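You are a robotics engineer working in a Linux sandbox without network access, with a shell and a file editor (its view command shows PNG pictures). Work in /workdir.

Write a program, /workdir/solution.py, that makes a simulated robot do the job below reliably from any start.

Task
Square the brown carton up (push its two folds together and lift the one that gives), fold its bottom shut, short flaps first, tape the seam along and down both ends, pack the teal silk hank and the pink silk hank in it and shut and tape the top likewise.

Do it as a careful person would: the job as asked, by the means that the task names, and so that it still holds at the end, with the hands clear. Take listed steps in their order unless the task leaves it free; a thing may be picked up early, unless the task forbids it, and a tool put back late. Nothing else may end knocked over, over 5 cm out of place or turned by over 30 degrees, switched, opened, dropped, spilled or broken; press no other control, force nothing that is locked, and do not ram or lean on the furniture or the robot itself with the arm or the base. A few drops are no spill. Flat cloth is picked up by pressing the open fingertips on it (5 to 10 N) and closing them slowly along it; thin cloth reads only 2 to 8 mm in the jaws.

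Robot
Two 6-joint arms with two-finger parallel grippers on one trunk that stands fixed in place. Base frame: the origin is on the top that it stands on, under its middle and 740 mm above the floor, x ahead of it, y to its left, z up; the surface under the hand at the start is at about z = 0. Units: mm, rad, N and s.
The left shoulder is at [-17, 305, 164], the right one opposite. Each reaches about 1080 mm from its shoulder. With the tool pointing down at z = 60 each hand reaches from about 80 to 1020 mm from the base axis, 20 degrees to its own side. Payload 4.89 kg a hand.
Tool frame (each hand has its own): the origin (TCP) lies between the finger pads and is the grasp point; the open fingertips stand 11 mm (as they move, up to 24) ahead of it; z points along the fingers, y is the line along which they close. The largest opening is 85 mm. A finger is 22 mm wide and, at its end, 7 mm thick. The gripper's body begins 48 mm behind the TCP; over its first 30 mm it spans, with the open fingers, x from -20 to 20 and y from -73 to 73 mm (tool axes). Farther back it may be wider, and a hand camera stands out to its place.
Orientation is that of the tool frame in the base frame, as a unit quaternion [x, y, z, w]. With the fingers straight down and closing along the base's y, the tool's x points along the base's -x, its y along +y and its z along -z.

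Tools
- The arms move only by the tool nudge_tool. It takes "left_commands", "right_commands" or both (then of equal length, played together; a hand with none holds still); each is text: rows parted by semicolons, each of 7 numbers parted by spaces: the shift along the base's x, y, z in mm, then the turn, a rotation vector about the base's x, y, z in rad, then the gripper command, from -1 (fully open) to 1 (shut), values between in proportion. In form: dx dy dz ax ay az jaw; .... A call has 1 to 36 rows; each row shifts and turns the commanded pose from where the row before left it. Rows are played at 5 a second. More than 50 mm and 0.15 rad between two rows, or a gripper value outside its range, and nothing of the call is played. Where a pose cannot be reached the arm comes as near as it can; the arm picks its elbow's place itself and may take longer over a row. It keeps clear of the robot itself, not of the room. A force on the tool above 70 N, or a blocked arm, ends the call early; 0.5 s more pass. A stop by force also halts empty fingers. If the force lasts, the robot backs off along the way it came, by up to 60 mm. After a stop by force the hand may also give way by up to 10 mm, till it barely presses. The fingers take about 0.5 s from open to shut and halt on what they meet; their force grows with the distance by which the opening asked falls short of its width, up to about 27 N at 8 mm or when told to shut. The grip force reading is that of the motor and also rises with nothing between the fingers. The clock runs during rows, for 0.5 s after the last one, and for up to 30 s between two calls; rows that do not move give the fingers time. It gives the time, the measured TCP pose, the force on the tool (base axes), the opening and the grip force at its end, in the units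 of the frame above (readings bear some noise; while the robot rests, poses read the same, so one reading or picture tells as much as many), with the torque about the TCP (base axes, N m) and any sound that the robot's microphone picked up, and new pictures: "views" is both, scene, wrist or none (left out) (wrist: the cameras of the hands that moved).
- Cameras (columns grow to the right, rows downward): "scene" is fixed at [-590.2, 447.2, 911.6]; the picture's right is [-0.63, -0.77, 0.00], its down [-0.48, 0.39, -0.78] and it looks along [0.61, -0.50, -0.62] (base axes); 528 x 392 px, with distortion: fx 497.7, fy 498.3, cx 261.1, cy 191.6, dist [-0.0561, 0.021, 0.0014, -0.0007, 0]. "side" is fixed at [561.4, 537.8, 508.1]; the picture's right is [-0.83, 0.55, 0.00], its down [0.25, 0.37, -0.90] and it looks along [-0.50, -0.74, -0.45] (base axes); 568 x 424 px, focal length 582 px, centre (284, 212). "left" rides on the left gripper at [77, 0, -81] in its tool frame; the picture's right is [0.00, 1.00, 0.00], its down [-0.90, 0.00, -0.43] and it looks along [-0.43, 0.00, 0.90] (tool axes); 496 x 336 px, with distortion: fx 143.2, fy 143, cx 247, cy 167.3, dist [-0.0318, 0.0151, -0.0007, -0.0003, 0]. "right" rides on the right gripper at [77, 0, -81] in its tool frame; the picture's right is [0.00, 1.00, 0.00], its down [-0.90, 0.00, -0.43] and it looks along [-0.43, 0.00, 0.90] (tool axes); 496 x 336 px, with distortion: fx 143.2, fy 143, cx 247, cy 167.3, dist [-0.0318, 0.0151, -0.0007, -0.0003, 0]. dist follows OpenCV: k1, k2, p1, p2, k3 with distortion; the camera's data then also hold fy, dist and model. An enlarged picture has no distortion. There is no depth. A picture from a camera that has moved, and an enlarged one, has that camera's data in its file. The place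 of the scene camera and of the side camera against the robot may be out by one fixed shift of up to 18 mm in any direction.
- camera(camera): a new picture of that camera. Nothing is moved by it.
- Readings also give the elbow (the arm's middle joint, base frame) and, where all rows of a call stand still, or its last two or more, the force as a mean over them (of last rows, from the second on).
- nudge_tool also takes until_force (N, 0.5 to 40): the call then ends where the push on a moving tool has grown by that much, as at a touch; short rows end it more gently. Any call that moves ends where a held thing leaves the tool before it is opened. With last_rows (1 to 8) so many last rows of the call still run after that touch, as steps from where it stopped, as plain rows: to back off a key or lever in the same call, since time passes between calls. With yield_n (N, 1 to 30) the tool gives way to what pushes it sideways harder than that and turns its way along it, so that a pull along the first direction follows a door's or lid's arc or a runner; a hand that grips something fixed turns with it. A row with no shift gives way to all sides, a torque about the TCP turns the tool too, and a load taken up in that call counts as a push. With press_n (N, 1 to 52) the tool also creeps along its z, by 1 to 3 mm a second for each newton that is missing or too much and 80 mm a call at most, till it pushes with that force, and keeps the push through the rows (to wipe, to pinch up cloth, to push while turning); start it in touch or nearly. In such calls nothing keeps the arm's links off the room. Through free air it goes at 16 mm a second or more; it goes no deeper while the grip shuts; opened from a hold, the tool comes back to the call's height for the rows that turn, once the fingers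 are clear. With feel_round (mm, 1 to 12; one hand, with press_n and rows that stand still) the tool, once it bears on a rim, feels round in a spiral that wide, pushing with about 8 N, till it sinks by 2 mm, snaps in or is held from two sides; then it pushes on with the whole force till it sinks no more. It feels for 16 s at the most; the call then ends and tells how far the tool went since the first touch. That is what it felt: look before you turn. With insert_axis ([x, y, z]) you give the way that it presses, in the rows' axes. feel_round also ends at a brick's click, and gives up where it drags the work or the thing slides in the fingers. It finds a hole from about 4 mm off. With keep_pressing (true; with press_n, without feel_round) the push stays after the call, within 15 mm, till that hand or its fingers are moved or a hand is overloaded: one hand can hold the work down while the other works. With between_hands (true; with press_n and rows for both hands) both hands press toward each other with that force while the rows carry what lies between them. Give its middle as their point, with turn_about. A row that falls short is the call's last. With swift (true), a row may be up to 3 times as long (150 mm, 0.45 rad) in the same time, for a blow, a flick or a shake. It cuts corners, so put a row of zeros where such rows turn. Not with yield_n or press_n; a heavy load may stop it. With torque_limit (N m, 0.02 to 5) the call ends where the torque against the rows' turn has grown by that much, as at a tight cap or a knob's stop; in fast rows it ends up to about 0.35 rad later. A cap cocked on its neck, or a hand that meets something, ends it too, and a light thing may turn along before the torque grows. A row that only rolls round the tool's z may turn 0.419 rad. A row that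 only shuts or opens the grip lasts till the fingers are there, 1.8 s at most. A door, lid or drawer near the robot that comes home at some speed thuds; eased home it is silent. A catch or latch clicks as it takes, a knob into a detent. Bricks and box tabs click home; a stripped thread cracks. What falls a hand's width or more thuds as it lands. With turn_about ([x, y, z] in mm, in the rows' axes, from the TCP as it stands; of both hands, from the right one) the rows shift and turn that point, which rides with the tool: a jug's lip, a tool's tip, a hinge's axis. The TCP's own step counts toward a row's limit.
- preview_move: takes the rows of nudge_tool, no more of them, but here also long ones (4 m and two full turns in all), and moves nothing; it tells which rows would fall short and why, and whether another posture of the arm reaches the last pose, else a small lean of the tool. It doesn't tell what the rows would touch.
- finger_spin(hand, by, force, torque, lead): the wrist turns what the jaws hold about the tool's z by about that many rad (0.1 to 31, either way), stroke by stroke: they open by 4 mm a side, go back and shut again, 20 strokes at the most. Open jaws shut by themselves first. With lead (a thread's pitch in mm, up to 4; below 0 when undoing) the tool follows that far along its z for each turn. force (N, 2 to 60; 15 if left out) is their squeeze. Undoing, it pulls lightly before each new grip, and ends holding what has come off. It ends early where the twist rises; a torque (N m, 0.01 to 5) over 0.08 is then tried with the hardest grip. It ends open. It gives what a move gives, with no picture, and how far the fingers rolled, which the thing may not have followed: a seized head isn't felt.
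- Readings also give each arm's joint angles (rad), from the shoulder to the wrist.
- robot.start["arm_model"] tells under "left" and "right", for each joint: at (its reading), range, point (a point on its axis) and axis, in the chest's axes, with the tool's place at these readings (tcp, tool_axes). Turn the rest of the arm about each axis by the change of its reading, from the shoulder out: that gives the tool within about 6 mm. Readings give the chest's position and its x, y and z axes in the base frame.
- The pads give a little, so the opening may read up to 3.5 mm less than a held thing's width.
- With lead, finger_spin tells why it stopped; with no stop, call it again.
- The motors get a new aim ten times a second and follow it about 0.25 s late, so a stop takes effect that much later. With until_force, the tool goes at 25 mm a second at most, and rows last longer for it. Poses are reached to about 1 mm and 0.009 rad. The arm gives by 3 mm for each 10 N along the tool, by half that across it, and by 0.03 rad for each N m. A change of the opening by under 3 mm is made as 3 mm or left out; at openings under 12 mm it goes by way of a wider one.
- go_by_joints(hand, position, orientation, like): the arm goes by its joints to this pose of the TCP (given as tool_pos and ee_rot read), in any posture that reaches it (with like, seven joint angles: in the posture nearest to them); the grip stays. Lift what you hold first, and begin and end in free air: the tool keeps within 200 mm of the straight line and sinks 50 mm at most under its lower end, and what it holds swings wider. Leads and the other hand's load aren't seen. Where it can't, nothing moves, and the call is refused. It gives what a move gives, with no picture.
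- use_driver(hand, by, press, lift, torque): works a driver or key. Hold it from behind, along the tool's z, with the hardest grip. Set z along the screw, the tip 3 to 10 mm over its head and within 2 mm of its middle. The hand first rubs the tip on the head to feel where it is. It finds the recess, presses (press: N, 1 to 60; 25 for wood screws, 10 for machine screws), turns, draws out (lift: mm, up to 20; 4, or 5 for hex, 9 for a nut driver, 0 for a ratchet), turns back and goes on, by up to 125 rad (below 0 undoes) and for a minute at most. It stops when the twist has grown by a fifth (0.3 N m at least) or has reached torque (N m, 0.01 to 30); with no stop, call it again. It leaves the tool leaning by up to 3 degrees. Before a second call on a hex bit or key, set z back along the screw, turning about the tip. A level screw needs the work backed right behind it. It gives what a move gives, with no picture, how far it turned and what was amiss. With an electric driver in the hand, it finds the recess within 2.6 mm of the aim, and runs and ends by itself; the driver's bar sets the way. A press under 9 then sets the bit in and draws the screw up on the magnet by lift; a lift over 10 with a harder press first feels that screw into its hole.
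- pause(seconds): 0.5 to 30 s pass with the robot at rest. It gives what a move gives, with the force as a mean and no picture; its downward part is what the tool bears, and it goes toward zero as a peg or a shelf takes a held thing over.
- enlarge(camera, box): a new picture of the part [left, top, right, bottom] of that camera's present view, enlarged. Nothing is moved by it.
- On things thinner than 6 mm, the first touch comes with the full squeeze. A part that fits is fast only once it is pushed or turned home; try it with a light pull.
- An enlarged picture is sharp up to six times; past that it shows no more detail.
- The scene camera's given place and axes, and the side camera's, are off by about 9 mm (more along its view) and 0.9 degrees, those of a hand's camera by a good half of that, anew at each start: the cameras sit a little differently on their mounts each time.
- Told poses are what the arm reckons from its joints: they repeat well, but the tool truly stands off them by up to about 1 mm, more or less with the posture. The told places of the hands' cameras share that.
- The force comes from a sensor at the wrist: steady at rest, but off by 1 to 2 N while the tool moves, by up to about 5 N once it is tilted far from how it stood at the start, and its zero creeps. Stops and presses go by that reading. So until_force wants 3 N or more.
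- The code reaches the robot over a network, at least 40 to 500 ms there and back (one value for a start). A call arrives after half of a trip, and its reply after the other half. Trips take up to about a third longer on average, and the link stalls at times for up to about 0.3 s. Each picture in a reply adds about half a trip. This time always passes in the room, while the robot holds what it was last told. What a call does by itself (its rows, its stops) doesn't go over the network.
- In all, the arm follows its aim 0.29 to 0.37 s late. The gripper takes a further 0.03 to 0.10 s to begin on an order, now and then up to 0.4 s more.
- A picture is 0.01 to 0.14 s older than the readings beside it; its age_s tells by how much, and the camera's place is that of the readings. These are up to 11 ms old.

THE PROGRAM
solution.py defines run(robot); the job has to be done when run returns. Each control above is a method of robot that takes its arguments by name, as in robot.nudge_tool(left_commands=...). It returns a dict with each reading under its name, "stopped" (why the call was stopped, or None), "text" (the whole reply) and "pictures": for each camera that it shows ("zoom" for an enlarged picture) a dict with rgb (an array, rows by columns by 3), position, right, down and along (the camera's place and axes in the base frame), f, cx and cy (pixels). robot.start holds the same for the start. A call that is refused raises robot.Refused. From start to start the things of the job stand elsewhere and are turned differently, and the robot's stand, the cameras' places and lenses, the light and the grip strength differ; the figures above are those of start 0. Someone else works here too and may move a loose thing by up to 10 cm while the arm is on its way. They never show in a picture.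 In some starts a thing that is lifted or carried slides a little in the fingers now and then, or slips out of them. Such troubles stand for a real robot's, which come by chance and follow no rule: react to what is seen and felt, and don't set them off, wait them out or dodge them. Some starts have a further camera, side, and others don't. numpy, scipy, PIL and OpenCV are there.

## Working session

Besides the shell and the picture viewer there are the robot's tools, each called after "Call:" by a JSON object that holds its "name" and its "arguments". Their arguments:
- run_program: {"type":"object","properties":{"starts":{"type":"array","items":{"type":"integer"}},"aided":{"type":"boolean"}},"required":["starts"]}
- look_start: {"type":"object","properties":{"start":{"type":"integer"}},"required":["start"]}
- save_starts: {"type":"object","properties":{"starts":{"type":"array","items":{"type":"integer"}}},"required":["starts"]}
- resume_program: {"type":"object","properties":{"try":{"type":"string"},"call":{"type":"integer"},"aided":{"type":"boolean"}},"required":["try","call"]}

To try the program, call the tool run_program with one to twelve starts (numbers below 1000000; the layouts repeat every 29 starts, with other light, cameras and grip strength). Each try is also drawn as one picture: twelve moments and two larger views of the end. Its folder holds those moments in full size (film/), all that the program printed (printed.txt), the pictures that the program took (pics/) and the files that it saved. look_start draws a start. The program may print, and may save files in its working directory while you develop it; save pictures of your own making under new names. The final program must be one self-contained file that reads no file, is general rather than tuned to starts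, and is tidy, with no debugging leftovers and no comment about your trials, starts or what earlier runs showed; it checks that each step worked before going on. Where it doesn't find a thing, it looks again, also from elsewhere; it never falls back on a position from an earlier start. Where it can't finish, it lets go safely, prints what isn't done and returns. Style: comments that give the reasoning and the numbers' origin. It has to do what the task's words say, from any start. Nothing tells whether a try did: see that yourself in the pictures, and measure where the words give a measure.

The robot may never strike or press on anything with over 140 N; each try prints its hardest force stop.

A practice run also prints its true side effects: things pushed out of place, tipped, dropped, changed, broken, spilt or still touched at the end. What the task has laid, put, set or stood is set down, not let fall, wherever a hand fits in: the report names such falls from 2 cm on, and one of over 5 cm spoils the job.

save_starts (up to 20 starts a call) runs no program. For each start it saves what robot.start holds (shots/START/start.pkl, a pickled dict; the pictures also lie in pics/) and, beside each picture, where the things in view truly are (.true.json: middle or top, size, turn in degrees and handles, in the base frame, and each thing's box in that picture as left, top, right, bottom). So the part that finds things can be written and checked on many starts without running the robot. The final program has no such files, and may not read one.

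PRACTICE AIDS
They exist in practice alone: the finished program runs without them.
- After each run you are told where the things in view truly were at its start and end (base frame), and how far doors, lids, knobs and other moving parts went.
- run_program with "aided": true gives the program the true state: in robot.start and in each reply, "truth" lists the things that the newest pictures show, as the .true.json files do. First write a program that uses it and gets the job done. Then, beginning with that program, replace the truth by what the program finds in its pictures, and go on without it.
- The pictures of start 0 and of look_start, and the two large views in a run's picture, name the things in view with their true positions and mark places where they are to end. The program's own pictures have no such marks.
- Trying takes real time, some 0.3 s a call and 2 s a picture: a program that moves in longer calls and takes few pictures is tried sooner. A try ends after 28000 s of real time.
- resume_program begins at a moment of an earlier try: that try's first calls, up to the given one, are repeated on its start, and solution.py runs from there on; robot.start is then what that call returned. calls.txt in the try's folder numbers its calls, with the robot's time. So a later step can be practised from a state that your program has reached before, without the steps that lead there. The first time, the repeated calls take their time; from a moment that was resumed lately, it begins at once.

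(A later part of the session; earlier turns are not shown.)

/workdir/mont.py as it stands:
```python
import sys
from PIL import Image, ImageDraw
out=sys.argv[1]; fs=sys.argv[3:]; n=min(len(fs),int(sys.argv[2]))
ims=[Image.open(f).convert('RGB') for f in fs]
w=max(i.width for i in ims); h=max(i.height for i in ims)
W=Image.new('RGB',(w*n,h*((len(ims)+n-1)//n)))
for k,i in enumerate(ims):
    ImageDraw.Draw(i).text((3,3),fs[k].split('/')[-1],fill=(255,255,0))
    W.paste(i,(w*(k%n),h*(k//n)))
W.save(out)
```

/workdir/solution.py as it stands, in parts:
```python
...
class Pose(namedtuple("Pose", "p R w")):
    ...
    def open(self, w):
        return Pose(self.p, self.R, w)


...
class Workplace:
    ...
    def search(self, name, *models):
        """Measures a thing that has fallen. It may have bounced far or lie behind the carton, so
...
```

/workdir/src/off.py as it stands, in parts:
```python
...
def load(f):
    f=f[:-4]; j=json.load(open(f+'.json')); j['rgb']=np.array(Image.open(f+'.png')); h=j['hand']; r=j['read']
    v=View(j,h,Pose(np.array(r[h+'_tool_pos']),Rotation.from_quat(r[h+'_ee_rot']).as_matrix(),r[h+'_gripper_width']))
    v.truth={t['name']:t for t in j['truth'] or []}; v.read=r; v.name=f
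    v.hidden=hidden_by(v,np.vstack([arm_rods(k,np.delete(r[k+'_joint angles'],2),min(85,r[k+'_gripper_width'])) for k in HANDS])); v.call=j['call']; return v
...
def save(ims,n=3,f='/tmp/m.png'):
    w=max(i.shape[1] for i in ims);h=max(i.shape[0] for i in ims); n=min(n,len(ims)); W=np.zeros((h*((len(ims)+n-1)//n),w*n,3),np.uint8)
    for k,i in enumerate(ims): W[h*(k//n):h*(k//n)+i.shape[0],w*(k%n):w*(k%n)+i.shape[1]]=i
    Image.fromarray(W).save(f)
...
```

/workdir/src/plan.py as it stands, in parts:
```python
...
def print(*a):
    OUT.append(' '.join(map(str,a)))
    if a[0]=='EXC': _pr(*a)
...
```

Call:
{"name": "run_program", "arguments": {"starts": [3013,3014,3015,3016,3017,3018,3019,3020,3024,3027,3028,3029]}}

```text
start 3013: the program ran to its end; ended at 903 s after 409 calls; force stops 0; side effects: none; picture: runs/098_start3013/film.png
truly, at the start (base frame, mm): teal silk hank middle [143.0, 122.0, 27.0], turned 86.0 degrees; brown carton inside top [114.0, -114.0, 79.0], turned -108.0 degrees; pink silk hank middle [229.0, 116.0, 27.0], turned 86.0 degrees; carton leaflet middle [494.0, -242.0, 133.0], turned -89.0 degrees
truly, at the end (base frame, mm): brown carton middle [234.0, -188.0, 47.0], turned 180.0 degrees; teal silk hank middle [264.0, -110.0, 28.0], turned -89.0 degrees; brown carton inside top [234.0, -112.0, 8.0], turned 180.0 degrees; pink silk hank middle [205.0, -110.0, 27.0], turned 91.0 degrees; carton leaflet middle [499.0, -243.0, 133.0], turned -90.0 degrees; blue towel middle [291.0, 369.0, 22.0], its own corners [[232.0, 279.0, 9.0], [267.0, 335.0, 1.0], [323.0, 449.0, 1.0], [225.0, 341.0, 1.0]], 18% lying open; brown carton left top flap middle [306.0, -113.0, 89.0], turned to 90.0 degrees (shut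 90.0, open 0.0)
truly, parts that move: brown carton back top flap turns from 90 (shut) to 0 (open) degrees: 0 at the start, -63.3 to 90.3 on the way, 90.3 at the end; brown carton front top flap turns from 90 (shut) to 0 (open) degrees: 0 at the start, -69.4 to 90.3 on the way, 90.3 at the end; brown carton left top flap turns from 90 (shut) to 0 (open) degrees: 0 at the start, 0 to 163.5 on the way, 90 at the end; brown carton back wall turns from 90 (shut) to 0 (open) degrees: 178 at the start, 45.1 to 178 on the way, 91.2 at the end; brown carton left wall turns from 90 (shut) to 0 (open) degrees: 2 at the start, 2 to 134.9 on the way, 88.8 at the end; brown carton left bottom flap turns from 90 (shut) to 0 (open) degrees: 0 at the start, 0 to 165.7 on the way, 89.7 at the end; brown carton front bottom flap turns from 90 (shut) to 0 (open) degrees: 0 at the start, 0 to 90.3 on the way, 90 at the end; brown carton back bottom flap turns from 90 (shut) to 0 (open) degrees: 0 at the start, 0 to 90.3 on the way, 90 at the end

start 3014: the program ran to its end; ended at 888 s after 381 calls; force stops 0; side effects: none; picture: runs/098_start3014/film.png
truly, at the start (base frame, mm): brown carton middle [145.0, -158.0, 2.0], turned -93.0 degrees; teal silk hank middle [189.0, 101.0, 27.0], turned -1.0 degrees; brown carton inside top [105.0, -156.0, 79.0], turned -93.0 degrees; pink silk hank middle [188.0, 15.0, 27.0], turned -1.0 degrees; carton leaflet middle [466.0, -305.0, 133.0], turned -99.0 degrees; brown carton back top flap middle [221.0, -311.0, 11.0], turned to 0.0 degrees (shut 90.0, open 0.0); red tape gun middle [146.0, -565.0, 29.0], turned -9.0 degrees
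truly, at the end (base frame, mm): brown carton middle [235.0, -215.0, 47.0], turned 180.0 degrees; teal silk hank middle [263.0, -136.0, 27.0], turned -90.0 degrees; brown carton inside top [235.0, -138.0, 8.0], turned 180.0 degrees; pink silk hank middle [204.0, -136.0, 28.0], turned -89.0 degrees; carton leaflet middle [469.0, -309.0, 133.0], turned -99.0 degrees; blue towel middle [291.0, 369.0, 21.0], its own corners [[232.0, 279.0, 9.0], [267.0, 335.0, 1.0], [324.0, 449.0, 1.0], [222.0, 343.0, 1.0]], 18% lying open; brown carton left top flap middle [307.0, -139.0, 89.0], turned to 90.0 degrees (shut 90.0, open 0.0); brown carton left wall middle [345.0, -138.0, 47.0], turned to 88.6 degrees (shut 90.0, open 0.0); brown carton front top flap middle [235.0, -177.0, 93.0], turned to 90.3 degrees (shut 90.0, open 0.0)
truly, parts that move: brown carton back top flap turns from 90 (shut) to 0 (open) degrees: 0 at the start, -69.4 to 90.3 on the way, 90.3 at the end; brown carton back wall turns from 90 (shut) to 0 (open) degrees: 178 at the start, 45.1 to 178 on the way, 91.4 at the end; brown carton front top flap turns from 90 (shut) to 0 (open) degrees: 0 at the start, -64.6 to 90.3 on the way, 90.3 at the end; brown carton back bottom flap turns from 90 (shut) to 0 (open) degrees: 0 at the start, 0 to 90.3 on the way, 90 at the end; brown carton left top flap turns from 90 (shut) to 0 (open) degrees: 0 at the start, 0 to 165.1 on the way, 90 at the end; brown carton left wall turns from 90 (shut) to 0 (open) degrees: 2 at the start, 2 to 134.9 on the way, 88.6 at the end; brown carton left bottom flap turns from 90 (shut) to 0 (open) degrees: 0 at the start, 0 to 165.3 on the way, 89.7 at the end; brown carton front bottom flap turns from 90 (shut) to 0 (open) degrees: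 0 at the start, 0 to 90.3 on the way, 90 at the end

start 3015: the program ran to its end; ended at 885 s after 369 calls; force stops 0; side effects: none; picture: runs/098_start3015/film.png
truly, at the start (base frame, mm): brown carton middle [165.0, -174.0, 2.0], turned -79.0 degrees; teal silk hank middle [78.0, 205.0, 27.0], turned 2.0 degrees; brown carton inside top [126.0, -182.0, 79.0], turned -79.0 degrees; pink silk hank middle [81.0, 119.0, 27.0], turned 2.0 degrees; carton leaflet middle [462.0, -276.0, 133.0], turned -92.0 degrees; brown carton left top flap middle [237.0, -124.0, 8.0], turned to 0.0 degrees (shut 90.0, open 0.0); brown carton front top flap middle [247.0, -157.0, 2.0], turned to 0.0 degrees (shut 90.0, open 0.0); brown carton back top flap middle [277.0, -304.0, 11.0], turned to 0.0 degrees (shut 90.0, open 0.0); red tape gun middle [181.0, -573.0, 29.0], turned 5.0 degrees
truly, at the end (base frame, mm): brown carton middle [203.0, -166.0, 47.0], turned 179.0 degrees; teal silk hank middle [232.0, -89.0, 27.0], turned -91.0 degrees; brown carton inside top [204.0, -90.0, 8.0], turned 179.0 degrees; pink silk hank middle [173.0, -90.0, 28.0], turned 90.0 degrees; carton leaflet middle [465.0, -276.0, 133.0], turned -92.0 degrees; blue towel middle [291.0, 369.0, 21.0], its own corners [[232.0, 279.0, 9.0], [267.0, 335.0, 1.0], [323.0, 449.0, 1.0], [225.0, 340.0, 1.0]], 18% lying open
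truly, parts that move: brown carton left top flap turns from 90 (shut) to 0 (open) degrees: 0 at the start, 0 to 159.6 on the way, 90.2 at the end; brown carton front top flap turns from 90 (shut) to 0 (open) degrees: 0 at the start, -69.8 to 90.4 on the way, 90.3 at the end; brown carton back top flap turns from 90 (shut) to 0 (open) degrees: 0 at the start, -67.7 to 90.4 on the way, 90.3 at the end; brown carton back wall turns from 90 (shut) to 0 (open) degrees: 178 at the start, 45.1 to 178 on the way, 91 at the end; brown carton back bottom flap turns from 90 (shut) to 0 (open) degrees: 0 at the start, 0 to 90.3 on the way, 90 at the end; brown carton left wall turns from 90 (shut) to 0 (open) degrees: 2 at the start, 2 to 134.9 on the way, 89 at the end; brown carton left bottom flap turns from 90 (shut) to 0 (open) degrees: 0 at the start, 0 to 167.1 on the way, 89.7 at the end; brown carton front bottom flap turns from 90 (shut) to 0 (open) degrees: 0 at the start, 0 to 90.3 on the way, 90 at the end

start 3016: the program ran to its end; ended at 801 s after 380 calls; force stops 0; side effects: none; picture: runs/098_start3016/film.png
truly, at the start (base frame, mm): brown carton middle [122.0, -185.0, 2.0], turned -100.0 degrees; teal silk hank middle [256.0, 104.0, 27.0], turned -133.0 degrees; brown carton inside top [83.0, -178.0, 79.0], turned -100.0 degrees; pink silk hank middle [193.0, 163.0, 27.0], turned -133.0 degrees; carton leaflet middle [482.0, -266.0, 133.0], turned -82.0 degrees; red tape gun middle [253.0, -604.0, 29.0], turned 2.0 degrees
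truly, at the end (base frame, mm): brown carton middle [201.0, -198.0, 47.0], turned 179.0 degrees; teal silk hank middle [231.0, -120.0, 28.0], turned -89.0 degrees; brown carton inside top [202.0, -121.0, 8.0], turned 179.0 degrees; pink silk hank middle [170.0, -119.0, 27.0], turned -90.0 degrees; carton leaflet middle [487.0, -264.0, 133.0], turned -83.0 degrees; blue towel middle [291.0, 369.0, 21.0], its own corners [[232.0, 279.0, 9.0], [267.0, 335.0, 1.0], [324.0, 449.0, 1.0], [223.0, 343.0, 1.0]], 18% lying open; order board middle [225.0, 134.0, 3.0], turned 137.0 degrees; brown carton left top flap middle [274.0, -122.0, 89.0], turned to 90.0 degrees (shut 90.0, open 0.0)
truly, parts that move: brown carton back top flap turns from 90 (shut) to 0 (open) degrees: 0 at the start, -64.1 to 90.3 on the way, 90.3 at the end; brown carton back wall turns from 90 (shut) to 0 (open) degrees: 178 at the start, 45.2 to 178 on the way, 91.2 at the end; brown carton front top flap turns from 90 (shut) to 0 (open) degrees: 0 at the start, -69.7 to 90.3 on the way, 90.3 at the end; brown carton left top flap turns from 90 (shut) to 0 (open) degrees: 0 at the start, 0 to 160.9 on the way, 90 at the end; brown carton left wall turns from 90 (shut) to 0 (open) degrees: 2 at the start, 2 to 134.8 on the way, 88.8 at the end; brown carton left bottom flap turns from 90 (shut) to 0 (open) degrees: 0 at the start, 0 to 164.4 on the way, 89.7 at the end; brown carton front bottom flap turns from 90 (shut) to 0 (open) degrees: 0 at the start, 0 to 90.3 on the way, 90 at the end; brown carton back bottom flap turns from 90 (shut) to 0 (open) degrees: 0 at the start, 0 to 90.3 on the way, 90 at the end

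start 3017: the program ran to its end; ended at 775 s after 367 calls; force stops 0; side effects: none; picture: runs/098_start3017/film.png
truly, at the start (base frame, mm): brown carton middle [180.0, -176.0, 2.0], turned -76.0 degrees; teal silk hank middle [229.0, 68.0, 27.0], turned -160.0 degrees; brown carton inside top [142.0, -186.0, 79.0], turned -76.0 degrees; pink silk hank middle [200.0, 149.0, 27.0], turned -160.0 degrees; carton leaflet middle [468.0, -302.0, 133.0], turned -84.0 degrees; brown carton right top flap middle [303.0, -335.0, 4.0], turned to -0.0 degrees (shut 90.0, open 0.0); brown carton back top flap middle [298.0, -300.0, 11.0], turned to 0.0 degrees (shut 90.0, open 0.0); brown carton back wall middle [217.0, -321.0, 11.0], turned to 178.0 degrees (shut 90.0, open 0.0); brown carton front top flap middle [261.0, -155.0, 2.0], turned to 0.0 degrees (shut 90.0, open 0.0); red tape gun middle [149.0, -588.0, 29.0], turned -17.0 degrees; brown carton back bottom flap middle [136.0, -342.0, 11.0], turned to 0.0 degrees (shut 90.0, open 0.0)
truly, at the end (base frame, mm): brown carton middle [199.0, -205.0, 47.0], turned 178.0 degrees; teal silk hank middle [231.0, -130.0, 27.0], turned -91.0 degrees; brown carton inside top [201.0, -129.0, 8.0], turned 178.0 degrees; pink silk hank middle [171.0, -128.0, 27.0], turned -91.0 degrees; carton leaflet middle [473.0, -305.0, 133.0], turned -85.0 degrees; blue towel middle [291.0, 369.0, 21.0], its own corners [[232.0, 279.0, 9.0], [267.0, 335.0, 1.0], [323.0, 449.0, 1.0], [223.0, 344.0, 1.0]], 18% lying open; brown carton left top flap middle [274.0, -131.0, 89.0], turned to 90.0 degrees (shut 90.0, open 0.0); order board middle [214.0, 108.0, 3.0], turned 110.0 degrees
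truly, parts that move: brown carton right top flap turns from 90 (shut) to 0 (open) degrees: -0 at the start, -0 to 168.6 on the way, 90 at the end; brown carton back top flap turns from 90 (shut) to 0 (open) degrees: 0 at the start, -66.5 to 90.3 on the way, 90.3 at the end; brown carton back wall turns from 90 (shut) to 0 (open) degrees: 178 at the start, 45.1 to 178 on the way, 90.5 at the end; brown carton front top flap turns from 90 (shut) to 0 (open) degrees: 0 at the start, -71 to 90.3 on the way, 90.3 at the end; brown carton back bottom flap turns from 90 (shut) to 0 (open) degrees: 0 at the start, 0 to 90.3 on the way, 90 at the end; brown carton left top flap turns from 90 (shut) to 0 (open) degrees: 0 at the start, 0 to 161 on the way, 90 at the end; brown carton left wall turns from 90 (shut) to 0 (open) degrees: 2 at the start, 2 to 134.9 on the way, 89.5 at the end; brown carton front bottom flap turns from 90 (shut) to 0 (open) degrees: 0 at the start, 0 to 90.3 on the way, 90 at the end

start 3018: the program ran to its end; ended at 824 s after 382 calls; force stops 0; side effects: none; picture: runs/098_start3018/film.png
truly, at the start (base frame, mm): teal silk hank middle [243.0, 109.0, 27.0], turned -79.0 degrees; brown carton inside top [124.0, -178.0, 79.0], turned -84.0 degrees; pink silk hank middle [159.0, 92.0, 27.0], turned -79.0 degrees; carton leaflet middle [494.0, -242.0, 133.0], turned -99.0 degrees; brown carton back top flap middle [262.0, -314.0, 11.0], turned to 0.0 degrees (shut 90.0, open 0.0); red tape gun middle [183.0, -546.0, 29.0], turned -2.0 degrees; brown carton back wall middle [179.0, -323.0, 11.0], turned to 178.0 degrees (shut 90.0, open 0.0); brown carton front top flap middle [246.0, -165.0, 2.0], turned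 to 0.0 degrees (shut 90.0, open 0.0)
truly, at the end (base frame, mm): brown carton middle [252.0, -217.0, 47.0], turned 180.0 degrees; teal silk hank middle [280.0, -140.0, 27.0], turned -90.0 degrees; brown carton inside top [252.0, -140.0, 8.0], turned 180.0 degrees; pink silk hank middle [224.0, -140.0, 27.0], turned -90.0 degrees; carton leaflet middle [499.0, -244.0, 133.0], turned -99.0 degrees; blue towel middle [291.0, 369.0, 22.0], its own corners [[232.0, 279.0, 9.0], [267.0, 335.0, 1.0], [324.0, 449.0, 1.0], [225.0, 340.0, 1.0]], 18% lying open; brown carton left top flap middle [325.0, -140.0, 89.0], turned to 90.0 degrees (shut 90.0, open 0.0); brown carton front top flap middle [252.0, -179.0, 93.0], turned to 90.3 degrees (shut 90.0, open 0.0); brown carton left wall middle [363.0, -140.0, 47.0], turned to 89.5 degrees (shut 90.0, open 0.0)
truly, parts that move: brown carton back top flap turns from 90 (shut) to 0 (open) degrees: 0 at the start, -63.6 to 90.3 on the way, 90.3 at the end; brown carton back wall turns from 90 (shut) to 0 (open) degrees: 178 at the start, 45.1 to 178 on the way, 90.5 at the end; brown carton front top flap turns from 90 (shut) to 0 (open) degrees: 0 at the start, -69.1 to 90.3 on the way, 90.3 at the end; brown carton back bottom flap turns from 90 (shut) to 0 (open) degrees: 0 at the start, 0 to 90.3 on the way, 90 at the end; brown carton left top flap turns from 90 (shut) to 0 (open) degrees: 0 at the start, 0 to 162.2 on the way, 90 at the end; brown carton left wall turns from 90 (shut) to 0 (open) degrees: 2 at the start, 2 to 134.9 on the way, 89.5 at the end; brown carton left bottom flap turns from 90 (shut) to 0 (open) degrees: 0 at the start, 0 to 161.1 on the way, 89.7 at the end; brown carton front bottom flap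 turns from 90 (shut) to 0 (open) degrees: 0 at the start, 0 to 90.3 on the way, 90 at the end

start 3019: the program ran to its end; ended at 852 s after 405 calls; force stops 0; side effects: none; picture: runs/098_start3019/film.png
truly, at the start (base frame, mm): teal silk hank middle [112.0, 214.0, 27.0], turned 3.0 degrees; brown carton inside top [59.0, -213.0, 79.0], turned -67.0 degrees; pink silk hank middle [117.0, 128.0, 27.0], turned 3.0 degrees; carton leaflet middle [474.0, -265.0, 133.0], turned -91.0 degrees; red tape gun middle [159.0, -586.0, 29.0], turned 3.0 degrees; brown carton front top flap middle [173.0, -164.0, 2.0], turned to 0.0 degrees (shut 90.0, open 0.0); brown carton back top flap middle [232.0, -302.0, 11.0], turned to 0.0 degrees (shut 90.0, open 0.0); brown carton left top flap middle [155.0, -134.0, 8.0], turned to 0.0 degrees (shut 90.0, open 0.0); brown carton right top flap middle [242.0, -336.0, 4.0], turned to -0.0 degrees (shut 90.0, open 0.0); brown carton right wall middle [168.0, -368.0, 4.0], turned to 2.0 degrees (shut 90.0, open 0.0)
truly, at the end (base frame, mm): brown carton middle [199.0, -177.0, 47.0], turned 178.0 degrees; teal silk hank middle [230.0, -103.0, 27.0], turned -90.0 degrees; brown carton inside top [202.0, -101.0, 8.0], turned 178.0 degrees; pink silk hank middle [172.0, -97.0, 27.0], turned 89.0 degrees; carton leaflet middle [477.0, -263.0, 133.0], turned -91.0 degrees; blue towel middle [291.0, 369.0, 21.0], its own corners [[232.0, 279.0, 9.0], [267.0, 335.0, 1.0], [324.0, 449.0, 1.0], [224.0, 342.0, 1.0]], 18% lying open
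truly, parts that move: brown carton front top flap turns from 90 (shut) to 0 (open) degrees: 0 at the start, -70.1 to 90.3 on the way, 90.3 at the end; brown carton back top flap turns from 90 (shut) to 0 (open) degrees: 0 at the start, -69.1 to 90.3 on the way, 90.3 at the end; brown carton left top flap turns from 90 (shut) to 0 (open) degrees: 0 at the start, 0 to 164.6 on the way, 90 at the end; brown carton right top flap turns from 90 (shut) to 0 (open) degrees: -0 at the start, -0 to 164.6 on the way, 90 at the end; brown carton right wall turns from 90 (shut) to 0 (open) degrees: 2 at the start, 2 to 134.9 on the way, 88.6 at the end; brown carton back wall turns from 90 (shut) to 0 (open) degrees: 178 at the start, 45.1 to 178 on the way, 91.4 at the end; brown carton back bottom flap turns from 90 (shut) to 0 (open) degrees: 0 at the start, 0 to 90.3 on the way, 90 at the end; brown carton left wall turns from 90 (shut) to 0 (open) degrees: 2 at the start, 2 to 134.9 on the way, 88.6 at the end

start 3020: the program ran to its end; ended at 852 s after 369 calls; force stops 0; side effects: none; picture: runs/098_start3020/film.png
truly, at the start (base frame, mm): brown carton middle [168.0, -131.0, 2.0], turned -111.0 degrees; teal silk hank middle [232.0, 165.0, 27.0], turned -63.0 degrees; brown carton inside top [131.0, -117.0, 79.0], turned -111.0 degrees; pink silk hank middle [156.0, 126.0, 27.0], turned -63.0 degrees; carton leaflet middle [503.0, -190.0, 133.0], turned -106.0 degrees; blue towel middle [290.0, 366.0, 26.0], its own corners [[234.0, 280.0, 9.0], [267.0, 335.0, 1.0], [325.0, 450.0, 1.0], [230.0, 330.0, 14.0]], 16% lying open
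truly, at the end (base frame, mm): brown carton middle [231.0, -199.0, 47.0], turned 178.0 degrees; teal silk hank middle [262.0, -123.0, 27.0], turned 87.0 degrees; brown carton inside top [233.0, -122.0, 8.0], turned 178.0 degrees; pink silk hank middle [202.0, -120.0, 28.0], turned 89.0 degrees; carton leaflet middle [504.0, -196.0, 133.0], turned -106.0 degrees; blue towel middle [291.0, 369.0, 21.0], its own corners [[232.0, 279.0, 9.0], [267.0, 335.0, 1.0], [324.0, 449.0, 1.0], [222.0, 344.0, 1.0]], 18% lying open; brown carton left top flap middle [306.0, -125.0, 89.0], turned to 90.0 degrees (shut 90.0, open 0.0); order board middle [194.0, 145.0, 3.0], turned -153.0 degrees; brown carton left wall middle [344.0, -125.0, 47.0], turned to 89.1 degrees (shut 90.0, open 0.0)
truly, parts that move: brown carton back top flap turns from 90 (shut) to 0 (open) degrees: 0 at the start, -69.3 to 90.3 on the way, 90.3 at the end; brown carton front top flap turns from 90 (shut) to 0 (open) degrees: 0 at the start, -68.8 to 90.3 on the way, 90.3 at the end; brown carton left top flap turns from 90 (shut) to 0 (open) degrees: 0 at the start, 0 to 162.9 on the way, 90 at the end; brown carton back wall turns from 90 (shut) to 0 (open) degrees: 178 at the start, 45.2 to 178 on the way, 90.9 at the end; brown carton left wall turns from 90 (shut) to 0 (open) degrees: 2 at the start, 2 to 134.8 on the way, 89.1 at the end; brown carton back bottom flap turns from 90 (shut) to 0 (open) degrees: 0 at the start, 0 to 90.3 on the way, 90 at the end; brown carton front bottom flap turns from 90 (shut) to 0 (open) degrees: 0 at the start, 0 to 90.3 on the way, 90 at the end; brown carton left bottom flap turns from 90 (shut) to 0 (open) degrees: 0 at the start, 0 to 165.9 on the way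, 89.7 at the end

start 3024: the program ran to its end; ended at 754 s after 366 calls; force stops 0; side effects: none; picture: runs/098_start3024/film.png
truly, at the start (base frame, mm): brown carton middle [208.0, -75.0, 2.0], turned -95.0 degrees; teal silk hank middle [187.0, 208.0, 27.0], turned 5.0 degrees; brown carton inside top [168.0, -72.0, 79.0], turned -95.0 degrees; pink silk hank middle [195.0, 123.0, 27.0], turned 5.0 degrees; carton leaflet middle [504.0, -201.0, 133.0], turned -94.0 degrees; blue towel middle [290.0, 366.0, 26.0], its own corners [[234.0, 280.0, 9.0], [267.0, 335.0, 1.0], [325.0, 450.0, 1.0], [230.0, 330.0, 14.0]], 16% lying open; brown carton back top flap middle [278.0, -232.0, 11.0], turned to 0.0 degrees (shut 90.0, open 0.0); brown carton front top flap middle [291.0, -82.0, 2.0], turned to 0.0 degrees (shut 90.0, open 0.0); brown carton left top flap middle [290.0, -47.0, 8.0], turned to 0.0 degrees (shut 90.0, open 0.0)
truly, at the end (base frame, mm): brown carton middle [231.0, -178.0, 47.0], turned 179.0 degrees; teal silk hank middle [262.0, -103.0, 27.0], turned 89.0 degrees; brown carton inside top [233.0, -101.0, 8.0], turned 179.0 degrees; pink silk hank middle [203.0, -100.0, 27.0], turned 89.0 degrees; carton leaflet middle [507.0, -203.0, 133.0], turned -94.0 degrees; blue towel middle [291.0, 369.0, 22.0], its own corners [[232.0, 279.0, 9.0], [267.0, 335.0, 1.0], [324.0, 449.0, 1.0], [223.0, 344.0, 1.0]], 18% lying open; order board middle [191.0, 165.0, 3.0], turned -85.0 degrees; brown carton left top flap middle [305.0, -103.0, 89.0], turned to 90.0 degrees (shut 90.0, open 0.0)
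truly, parts that move: brown carton back top flap turns from 90 (shut) to 0 (open) degrees: 0 at the start, -70 to 90.3 on the way, 90.3 at the end; brown carton front top flap turns from 90 (shut) to 0 (open) degrees: 0 at the start, -69.1 to 90.3 on the way, 90.3 at the end; brown carton left top flap turns from 90 (shut) to 0 (open) degrees: 0 at the start, 0 to 168.2 on the way, 90 at the end; brown carton back wall turns from 90 (shut) to 0 (open) degrees: 178 at the start, 45.1 to 178 on the way, 90.9 at the end; brown carton back bottom flap turns from 90 (shut) to 0 (open) degrees: 0 at the start, 0 to 90.3 on the way, 90 at the end; brown carton left wall turns from 90 (shut) to 0 (open) degrees: 2 at the start, 2 to 134.9 on the way, 89.1 at the end; brown carton left bottom flap turns from 90 (shut) to 0 (open) degrees: 0 at the start, 0 to 161.8 on the way, 89.7 at the end; brown carton front bottom flap turns from 90 (shut) to 0 (open) degrees: 0 at the start, 0 to 90.3 on the way, 90 at the end

start 3027: the program ran to its end; ended at 785 s after 369 calls; force stops 0; side effects: none; picture: runs/098_start3027/film.png
truly, at the start (base frame, mm): brown carton middle [182.0, -116.0, 2.0], turned -78.0 degrees; teal silk hank middle [189.0, 113.0, 27.0], turned 152.0 degrees; brown carton inside top [143.0, -124.0, 79.0], turned -78.0 degrees; pink silk hank middle [228.0, 190.0, 27.0], turned 152.0 degrees; carton leaflet middle [481.0, -208.0, 133.0], turned -87.0 degrees; brown carton back top flap middle [296.0, -244.0, 11.0], turned to 0.0 degrees (shut 90.0, open 0.0); brown carton right top flap middle [299.0, -279.0, 4.0], turned to -0.0 degrees (shut 90.0, open 0.0); blue towel middle [290.0, 366.0, 26.0], its own corners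 [[234.0, 280.0, 9.0], [267.0, 335.0, 1.0], [325.0, 450.0, 1.0], [230.0, 330.0, 14.0]], 16% lying open
truly, at the end (base frame, mm): brown carton middle [201.0, -186.0, 47.0], turned 178.0 degrees; teal silk hank middle [234.0, -109.0, 28.0], turned 89.0 degrees; brown carton inside top [204.0, -110.0, 8.0], turned 178.0 degrees; pink silk hank middle [174.0, -109.0, 27.0], turned -91.0 degrees; carton leaflet middle [487.0, -211.0, 133.0], turned -89.0 degrees; blue towel middle [291.0, 369.0, 22.0], its own corners [[232.0, 279.0, 9.0], [267.0, 335.0, 1.0], [323.0, 449.0, 1.0], [225.0, 340.0, 1.0]], 18% lying open; order board middle [209.0, 151.0, 3.0], turned 62.0 degrees
truly, parts that move: brown carton back top flap turns from 90 (shut) to 0 (open) degrees: 0 at the start, -67.8 to 90.3 on the way, 90.3 at the end; brown carton right top flap turns from 90 (shut) to 0 (open) degrees: -0 at the start, -0 to 166 on the way, 90 at the end; brown carton back wall turns from 90 (shut) to 0 (open) degrees: 178 at the start, 45.1 to 178 on the way, 91.3 at the end; brown carton back bottom flap turns from 90 (shut) to 0 (open) degrees: 0 at the start, 0 to 90.3 on the way, 90 at the end; brown carton left top flap turns from 90 (shut) to 0 (open) degrees: 0 at the start, 0 to 164.2 on the way, 90 at the end; brown carton front top flap turns from 90 (shut) to 0 (open) degrees: 0 at the start, -69.9 to 90.3 on the way, 90.3 at the end; brown carton left wall turns from 90 (shut) to 0 (open) degrees: 2 at the start, 2 to 134.9 on the way, 88.7 at the end; brown carton front bottom flap turns from 90 (shut) to 0 (open) degrees: 0 at the start, 0 to 90.3 on the way, 90 at the end

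start 3028: the program ran to its end; ended at 908 s after 394 calls; force stops 0; side effects: none; picture: runs/098_start3028/film.png
truly, at the start (base frame, mm): brown carton middle [125.0, -205.0, 2.0], turned -110.0 degrees; teal silk hank middle [181.0, 130.0, 27.0], turned 92.0 degrees; brown carton inside top [88.0, -192.0, 79.0], turned -110.0 degrees; pink silk hank middle [267.0, 133.0, 27.0], turned 92.0 degrees; red tape gun middle [252.0, -590.0, 29.0], turned 13.0 degrees; carton leaflet middle [482.0, -243.0, 133.0], turned -80.0 degrees; brown carton back top flap middle [154.0, -375.0, 11.0], turned to 0.0 degrees (shut 90.0, open 0.0)
truly, at the end (base frame, mm): brown carton middle [201.0, -200.0, 47.0], turned -180.0 degrees; teal silk hank middle [232.0, -121.0, 28.0], turned -89.0 degrees; brown carton inside top [201.0, -123.0, 8.0], turned -180.0 degrees; pink silk hank middle [171.0, -123.0, 27.0], turned 91.0 degrees; carton leaflet middle [489.0, -248.0, 133.0], turned -81.0 degrees; blue towel middle [291.0, 369.0, 22.0], its own corners [[232.0, 279.0, 9.0], [267.0, 335.0, 1.0], [323.0, 449.0, 1.0], [226.0, 339.0, 1.0]], 18% lying open; order board middle [224.0, 132.0, 3.0], turned 2.0 degrees; brown carton left top flap middle [274.0, -122.0, 89.0], turned to 90.0 degrees (shut 90.0, open 0.0)
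truly, parts that move: brown carton back top flap turns from 90 (shut) to 0 (open) degrees: 0 at the start, -64.1 to 90.3 on the way, 90.3 at the end; brown carton front top flap turns from 90 (shut) to 0 (open) degrees: 0 at the start, -68.9 to 90.3 on the way, 90.3 at the end; brown carton left top flap turns from 90 (shut) to 0 (open) degrees: 0 at the start, 0 to 161.8 on the way, 90 at the end; brown carton back wall turns from 90 (shut) to 0 (open) degrees: 178 at the start, 45.1 to 178 on the way, 90.4 at the end; brown carton left wall turns from 90 (shut) to 0 (open) degrees: 2 at the start, 2 to 134.9 on the way, 89.6 at the end; brown carton left bottom flap turns from 90 (shut) to 0 (open) degrees: 0 at the start, 0 to 170.2 on the way, 89.7 at the end; brown carton front bottom flap turns from 90 (shut) to 0 (open) degrees: 0 at the start, 0 to 90.4 on the way, 90 at the end; brown carton back bottom flap turns from 90 (shut) to 0 (open) degrees: 0 at the start, 0 to 90.4 on the way, 90 at the end

start 3029: the program ran to its end; ended at 876 s after 382 calls; force stops 0; side effects: none; picture: runs/098_start3029/film.png
truly, at the start (base frame, mm): brown carton middle [170.0, -207.0, 2.0], turned -67.0 degrees; teal silk hank middle [195.0, 33.0, 27.0], turned -178.0 degrees; brown carton inside top [134.0, -222.0, 79.0], turned -67.0 degrees; pink silk hank middle [192.0, 119.0, 27.0], turned -178.0 degrees; carton leaflet middle [501.0, -257.0, 133.0], turned -85.0 degrees; red tape gun middle [192.0, -554.0, 29.0], turned -1.0 degrees; brown carton right top flap middle [317.0, -345.0, 4.0], turned to -0.0 degrees (shut 90.0, open 0.0); brown carton right wall middle [244.0, -377.0, 4.0], turned to 2.0 degrees (shut 90.0, open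 0.0); brown carton back top flap middle [307.0, -311.0, 11.0], turned to 0.0 degrees (shut 90.0, open 0.0); brown carton back wall middle [230.0, -344.0, 11.0], turned to 178.0 degrees (shut 90.0, open 0.0); brown carton right bottom flap middle [170.0, -408.0, 4.0], turned to -0.0 degrees (shut 90.0, open 0.0); brown carton back bottom flap middle [153.0, -377.0, 11.0], turned to 0.0 degrees (shut 90.0, open 0.0); brown carton left top flap middle [230.0, -143.0, 8.0], turned to 0.0 degrees (shut 90.0, open 0.0); brown carton front top flap middle [247.0, -173.0, 2.0], turned to 0.0 degrees (shut 90.0, open 0.0); order board middle [193.0, 76.0, 3.0], turned 92.0 degrees; brown carton left wall middle [156.0, -174.0, 8.0], turned to 2.0 degrees (shut 90.0, open 0.0)
truly, at the end (base frame, mm): brown carton middle [213.0, -206.0, 47.0], turned 180.0 degrees; teal silk hank middle [243.0, -130.0, 27.0], turned -90.0 degrees; brown carton inside top [214.0, -129.0, 8.0], turned 180.0 degrees; pink silk hank middle [183.0, -129.0, 28.0], turned -90.0 degrees; carton leaflet middle [506.0, -259.0, 133.0], turned -86.0 degrees; blue towel middle [291.0, 369.0, 21.0], its own corners [[232.0, 279.0, 9.0], [267.0, 335.0, 1.0], [324.0, 449.0, 1.0], [224.0, 341.0, 1.0]], 18% lying open; brown carton left top flap middle [286.0, -130.0, 89.0], turned to 90.0 degrees (shut 90.0, open 0.0)
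truly, parts that move: brown carton right top flap turns from 90 (shut) to 0 (open) degrees: -0 at the start, -0 to 161.9 on the way, 90 at the end; brown carton right wall turns from 90 (shut) to 0 (open) degrees: 2 at the start, 2 to 134.9 on the way, 89.2 at the end; brown carton back top flap turns from 90 (shut) to 0 (open) degrees: 0 at the start, -69.3 to 90.3 on the way, 90.3 at the end; brown carton back wall turns from 90 (shut) to 0 (open) degrees: 178 at the start, 45.1 to 178 on the way, 90.8 at the end; brown carton right bottom flap turns from 90 (shut) to 0 (open) degrees: -0 at the start, -0 to 167.4 on the way, 89.8 at the end; brown carton back bottom flap turns from 90 (shut) to 0 (open) degrees: 0 at the start, 0 to 90.3 on the way, 90 at the end; brown carton left top flap turns from 90 (shut) to 0 (open) degrees: 0 at the start, 0 to 167.8 on the way, 90 at the end; brown carton front top flap turns from 90 (shut) to 0 (open) degrees: 0 at the start, -64.3 to 90.3 on the way, 90.3 at the end
```

```bash
cd /workdir && cp solution.py bak/final_098.py; cmp solution.py runs/098_start3013/solution.py && echo same-as-tested; python3 - <<'E'
import glob,json,os,numpy as np
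from PIL import Image,ImageDraw
rows=[]
for d in sorted(glob.glob('runs/098_*')):
    hits={320:[],246:[]}; search=[]
    for f in sorted(glob.glob(d+'/pics/*_zoom.json')):
        j=json.load(open(f))
        if abs(j['position'][2]-480)<2.5: search.append(f.split('/')[-1][:3])
        for z in hits:
            if abs(j['position'][2]-z)<2.5 and abs(abs(j['along'][0])-.43)<.04 and abs(j['along'][1])<.06: hits[z].append(f[:-5]+'.png')
    grips=[f.split('/')[-1][:3] for f in sorted(glob.glob(d+'/pics/*_right.png')) if int(f.split('/')[-1][:3])>30]
    p=d+'/printed.txt'
    print(d[-4:],'checks',[len(v)//2 for v in hits.values()],'grip views',grips,'search',search,'printed',repr(open(p).read()) if os.path.exists(p) else None)
    rows.append((d[-4:],hits[320][-2:]+hits[246][-2:]))
im=Image.new('RGB',(8*240,6*163))
for r,(n,fs) in enumerate(rows):
    for c,f in enumerate(fs):
        t=Image.open(f).convert('RGB').crop((90,30,406,245)).resize((240,163)).point(lambda v:int(255*(v/255)**.7)); ImageDraw.Draw(t).text((3,3),n+' '+['bottom near','bottom far','top near','top far'][c],fill='yellow'); im.paste(t,(240*(c+4*(r%2)),163*(r//2)))
im.save('/tmp/tape098.png')
E
python3 mont.py /tmp/end098.png 4 $(for d in runs/098_*; do ls $d/film/*.png | grep -v -E 'left|right|side' | tail -1; done); ls runs/098_start3013/film | tr '\n' ' '
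```

```text
same-as-tested
3013 checks [1, 1] grip views ['195', '200', '355', '359'] search ['370', '372', '374', '376', '378', '380', '382', '384'] printed ''
3014 checks [1, 1] grip views ['192', '197', '356', '360'] search [] printed ''
3015 checks [1, 1] grip views ['194', '199', '341', '346'] search [] printed ''
3016 checks [1, 1] grip views ['191', '196', '351', '355'] search [] printed ''
3017 checks [1, 1] grip views ['192', '196', '338', '343'] search [] printed ''
3018 checks [1, 1] grip views ['191', '196', '353', '358'] search [] printed ''
3019 checks [1, 1] grip views ['189', '194', '348', '352'] search ['363', '365', '367', '369', '371', '373', '375', '378'] printed ''
3020 checks [1, 1] grip views ['194', '199', '341', '346'] search [] printed ''
3024 checks [1, 1] grip views ['190', '195', '336', '341'] search [] printed ''
3027 checks [1, 1] grip views ['189', '194', '339', '343'] search [] printed ''
3028 checks [1, 1] grip views ['194', '199', '355', '359'] search [] printed ''
3029 checks [1, 1] grip views ['196', '201', '356', '360'] search [] printed ''
00_0s.png 01_46s.png 02_87s.png 03_116s.png 04_148s.png 05_214s.png 06_269s.png 07_384s.png 08_480s.png 09_600s.png 10_830s.png 11_903s.png 
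```

View /tmp/tape098.png

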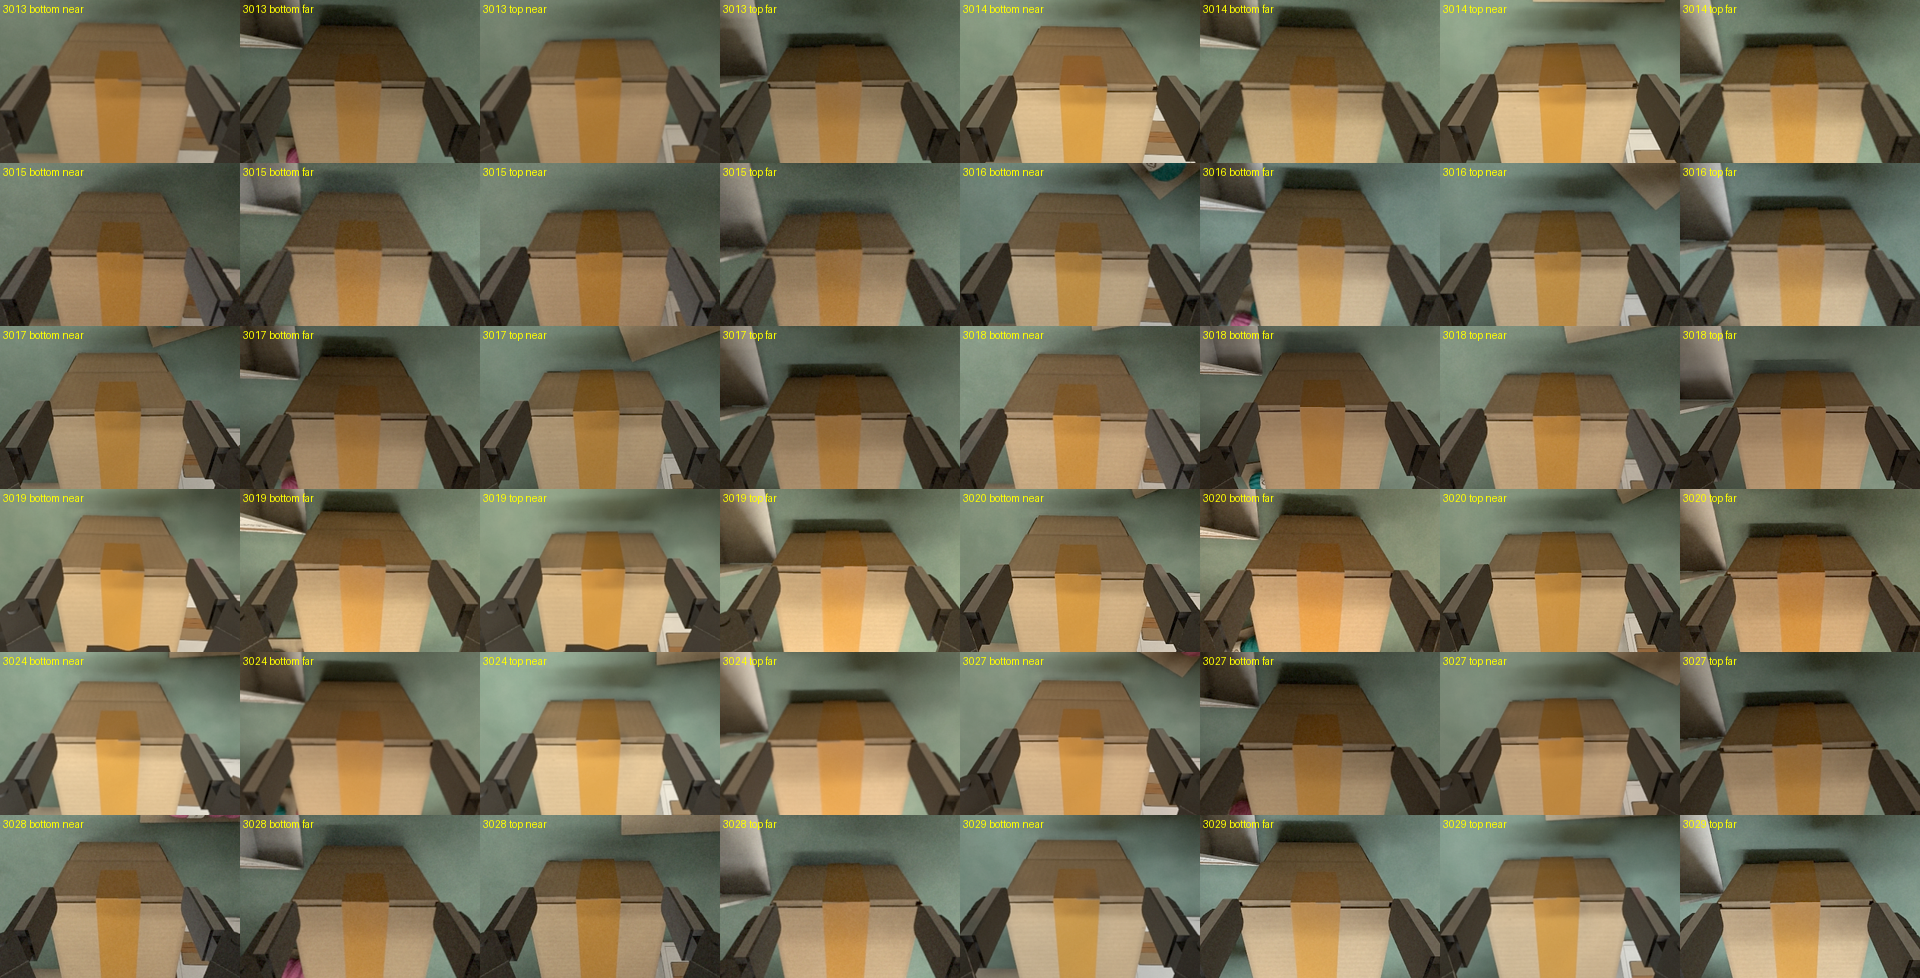

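View /tmp/end098.png

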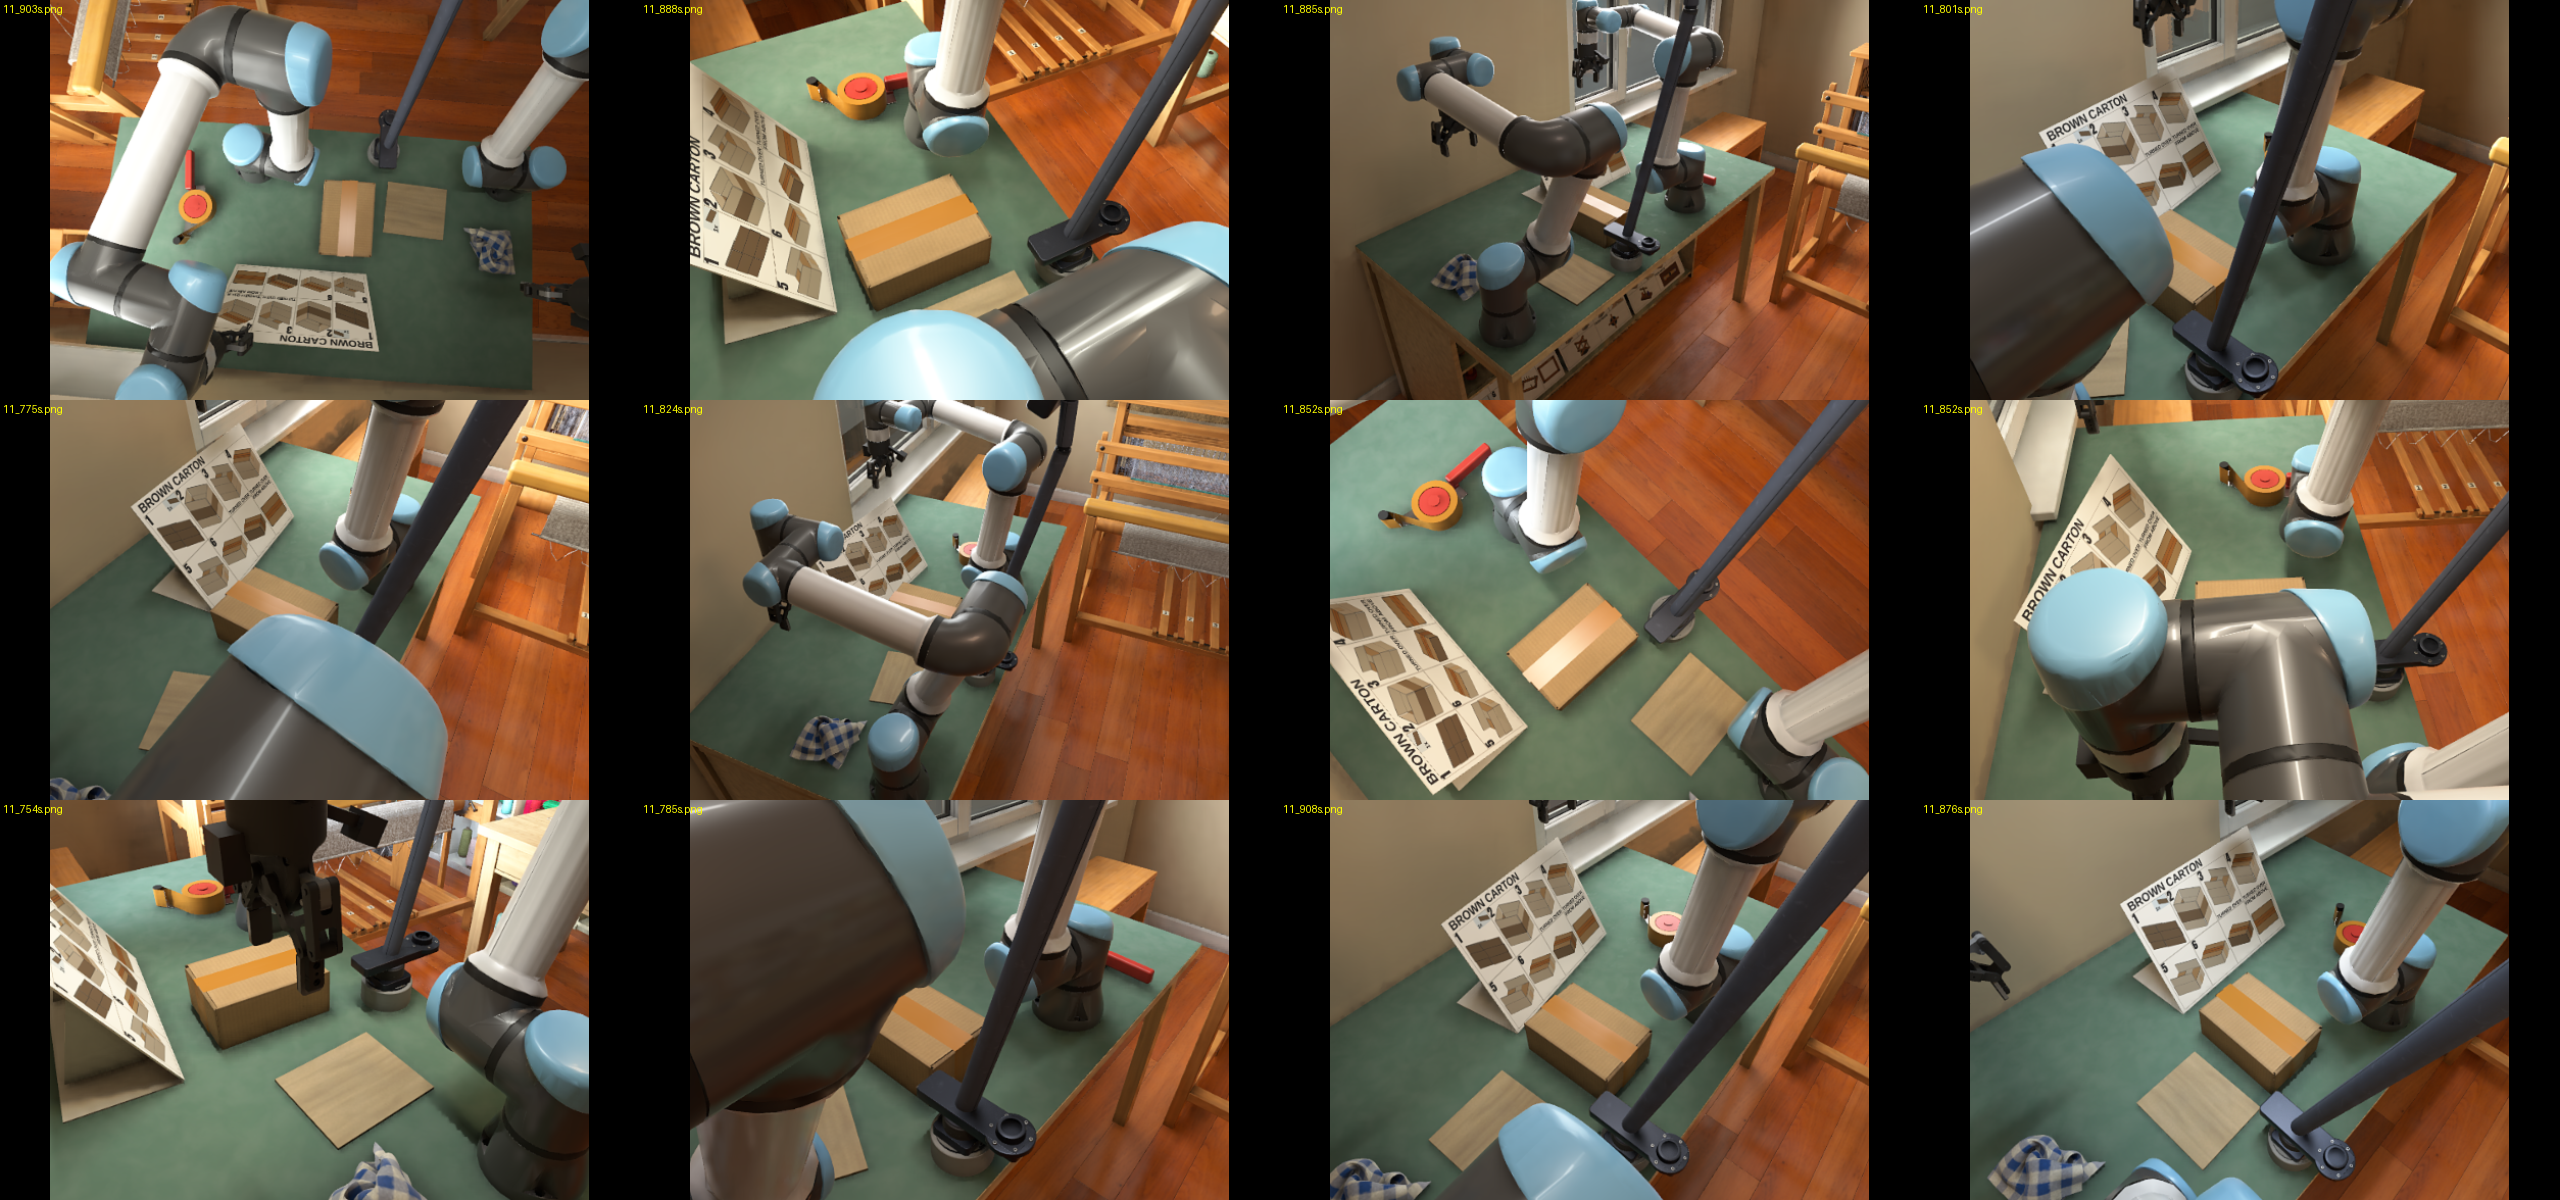

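```bash
cd /workdir && for s in 3013 3019 3020; do n=$(grep camera runs/098_start$s/calls.txt | tail -1 | cut -d' ' -f1); echo -n "$s: "; sed -n "$n,$((n+9))p" runs/098_start$s/calls.txt | awk '{if(p)printf "%s:+%.1f%s ",$1,$2-p,substr($4,1,1); p=$2}'; echo; done; python3 mont.py /tmp/slip098.png 2 runs/098_start3013/pics/370_zoom.png runs/098_start3019/pics/363_zoom.png; cmp solution.py bak/final_098.py && echo final-in-place
```

```text
3013: 316:+5.3n 317:+1.4n 318:+7.4n 319:+1.4n 320:+1.4n 321:+4.2n 322:+0.2e 323:+0.3e 324:+8.4n 
3019: 312:+5.4n 313:+1.3n 314:+7.8n 315:+1.3n 316:+1.3n 317:+4.5n 318:+0.1e 319:+0.1e 320:+8.7n 
3020: 303:+5.5n 304:+1.5n 305:+7.8n 306:+3.3n 307:+2.6n 308:+1.7n 309:+4.5n 310:+0.2e 311:+0.4e 
final-in-place
```

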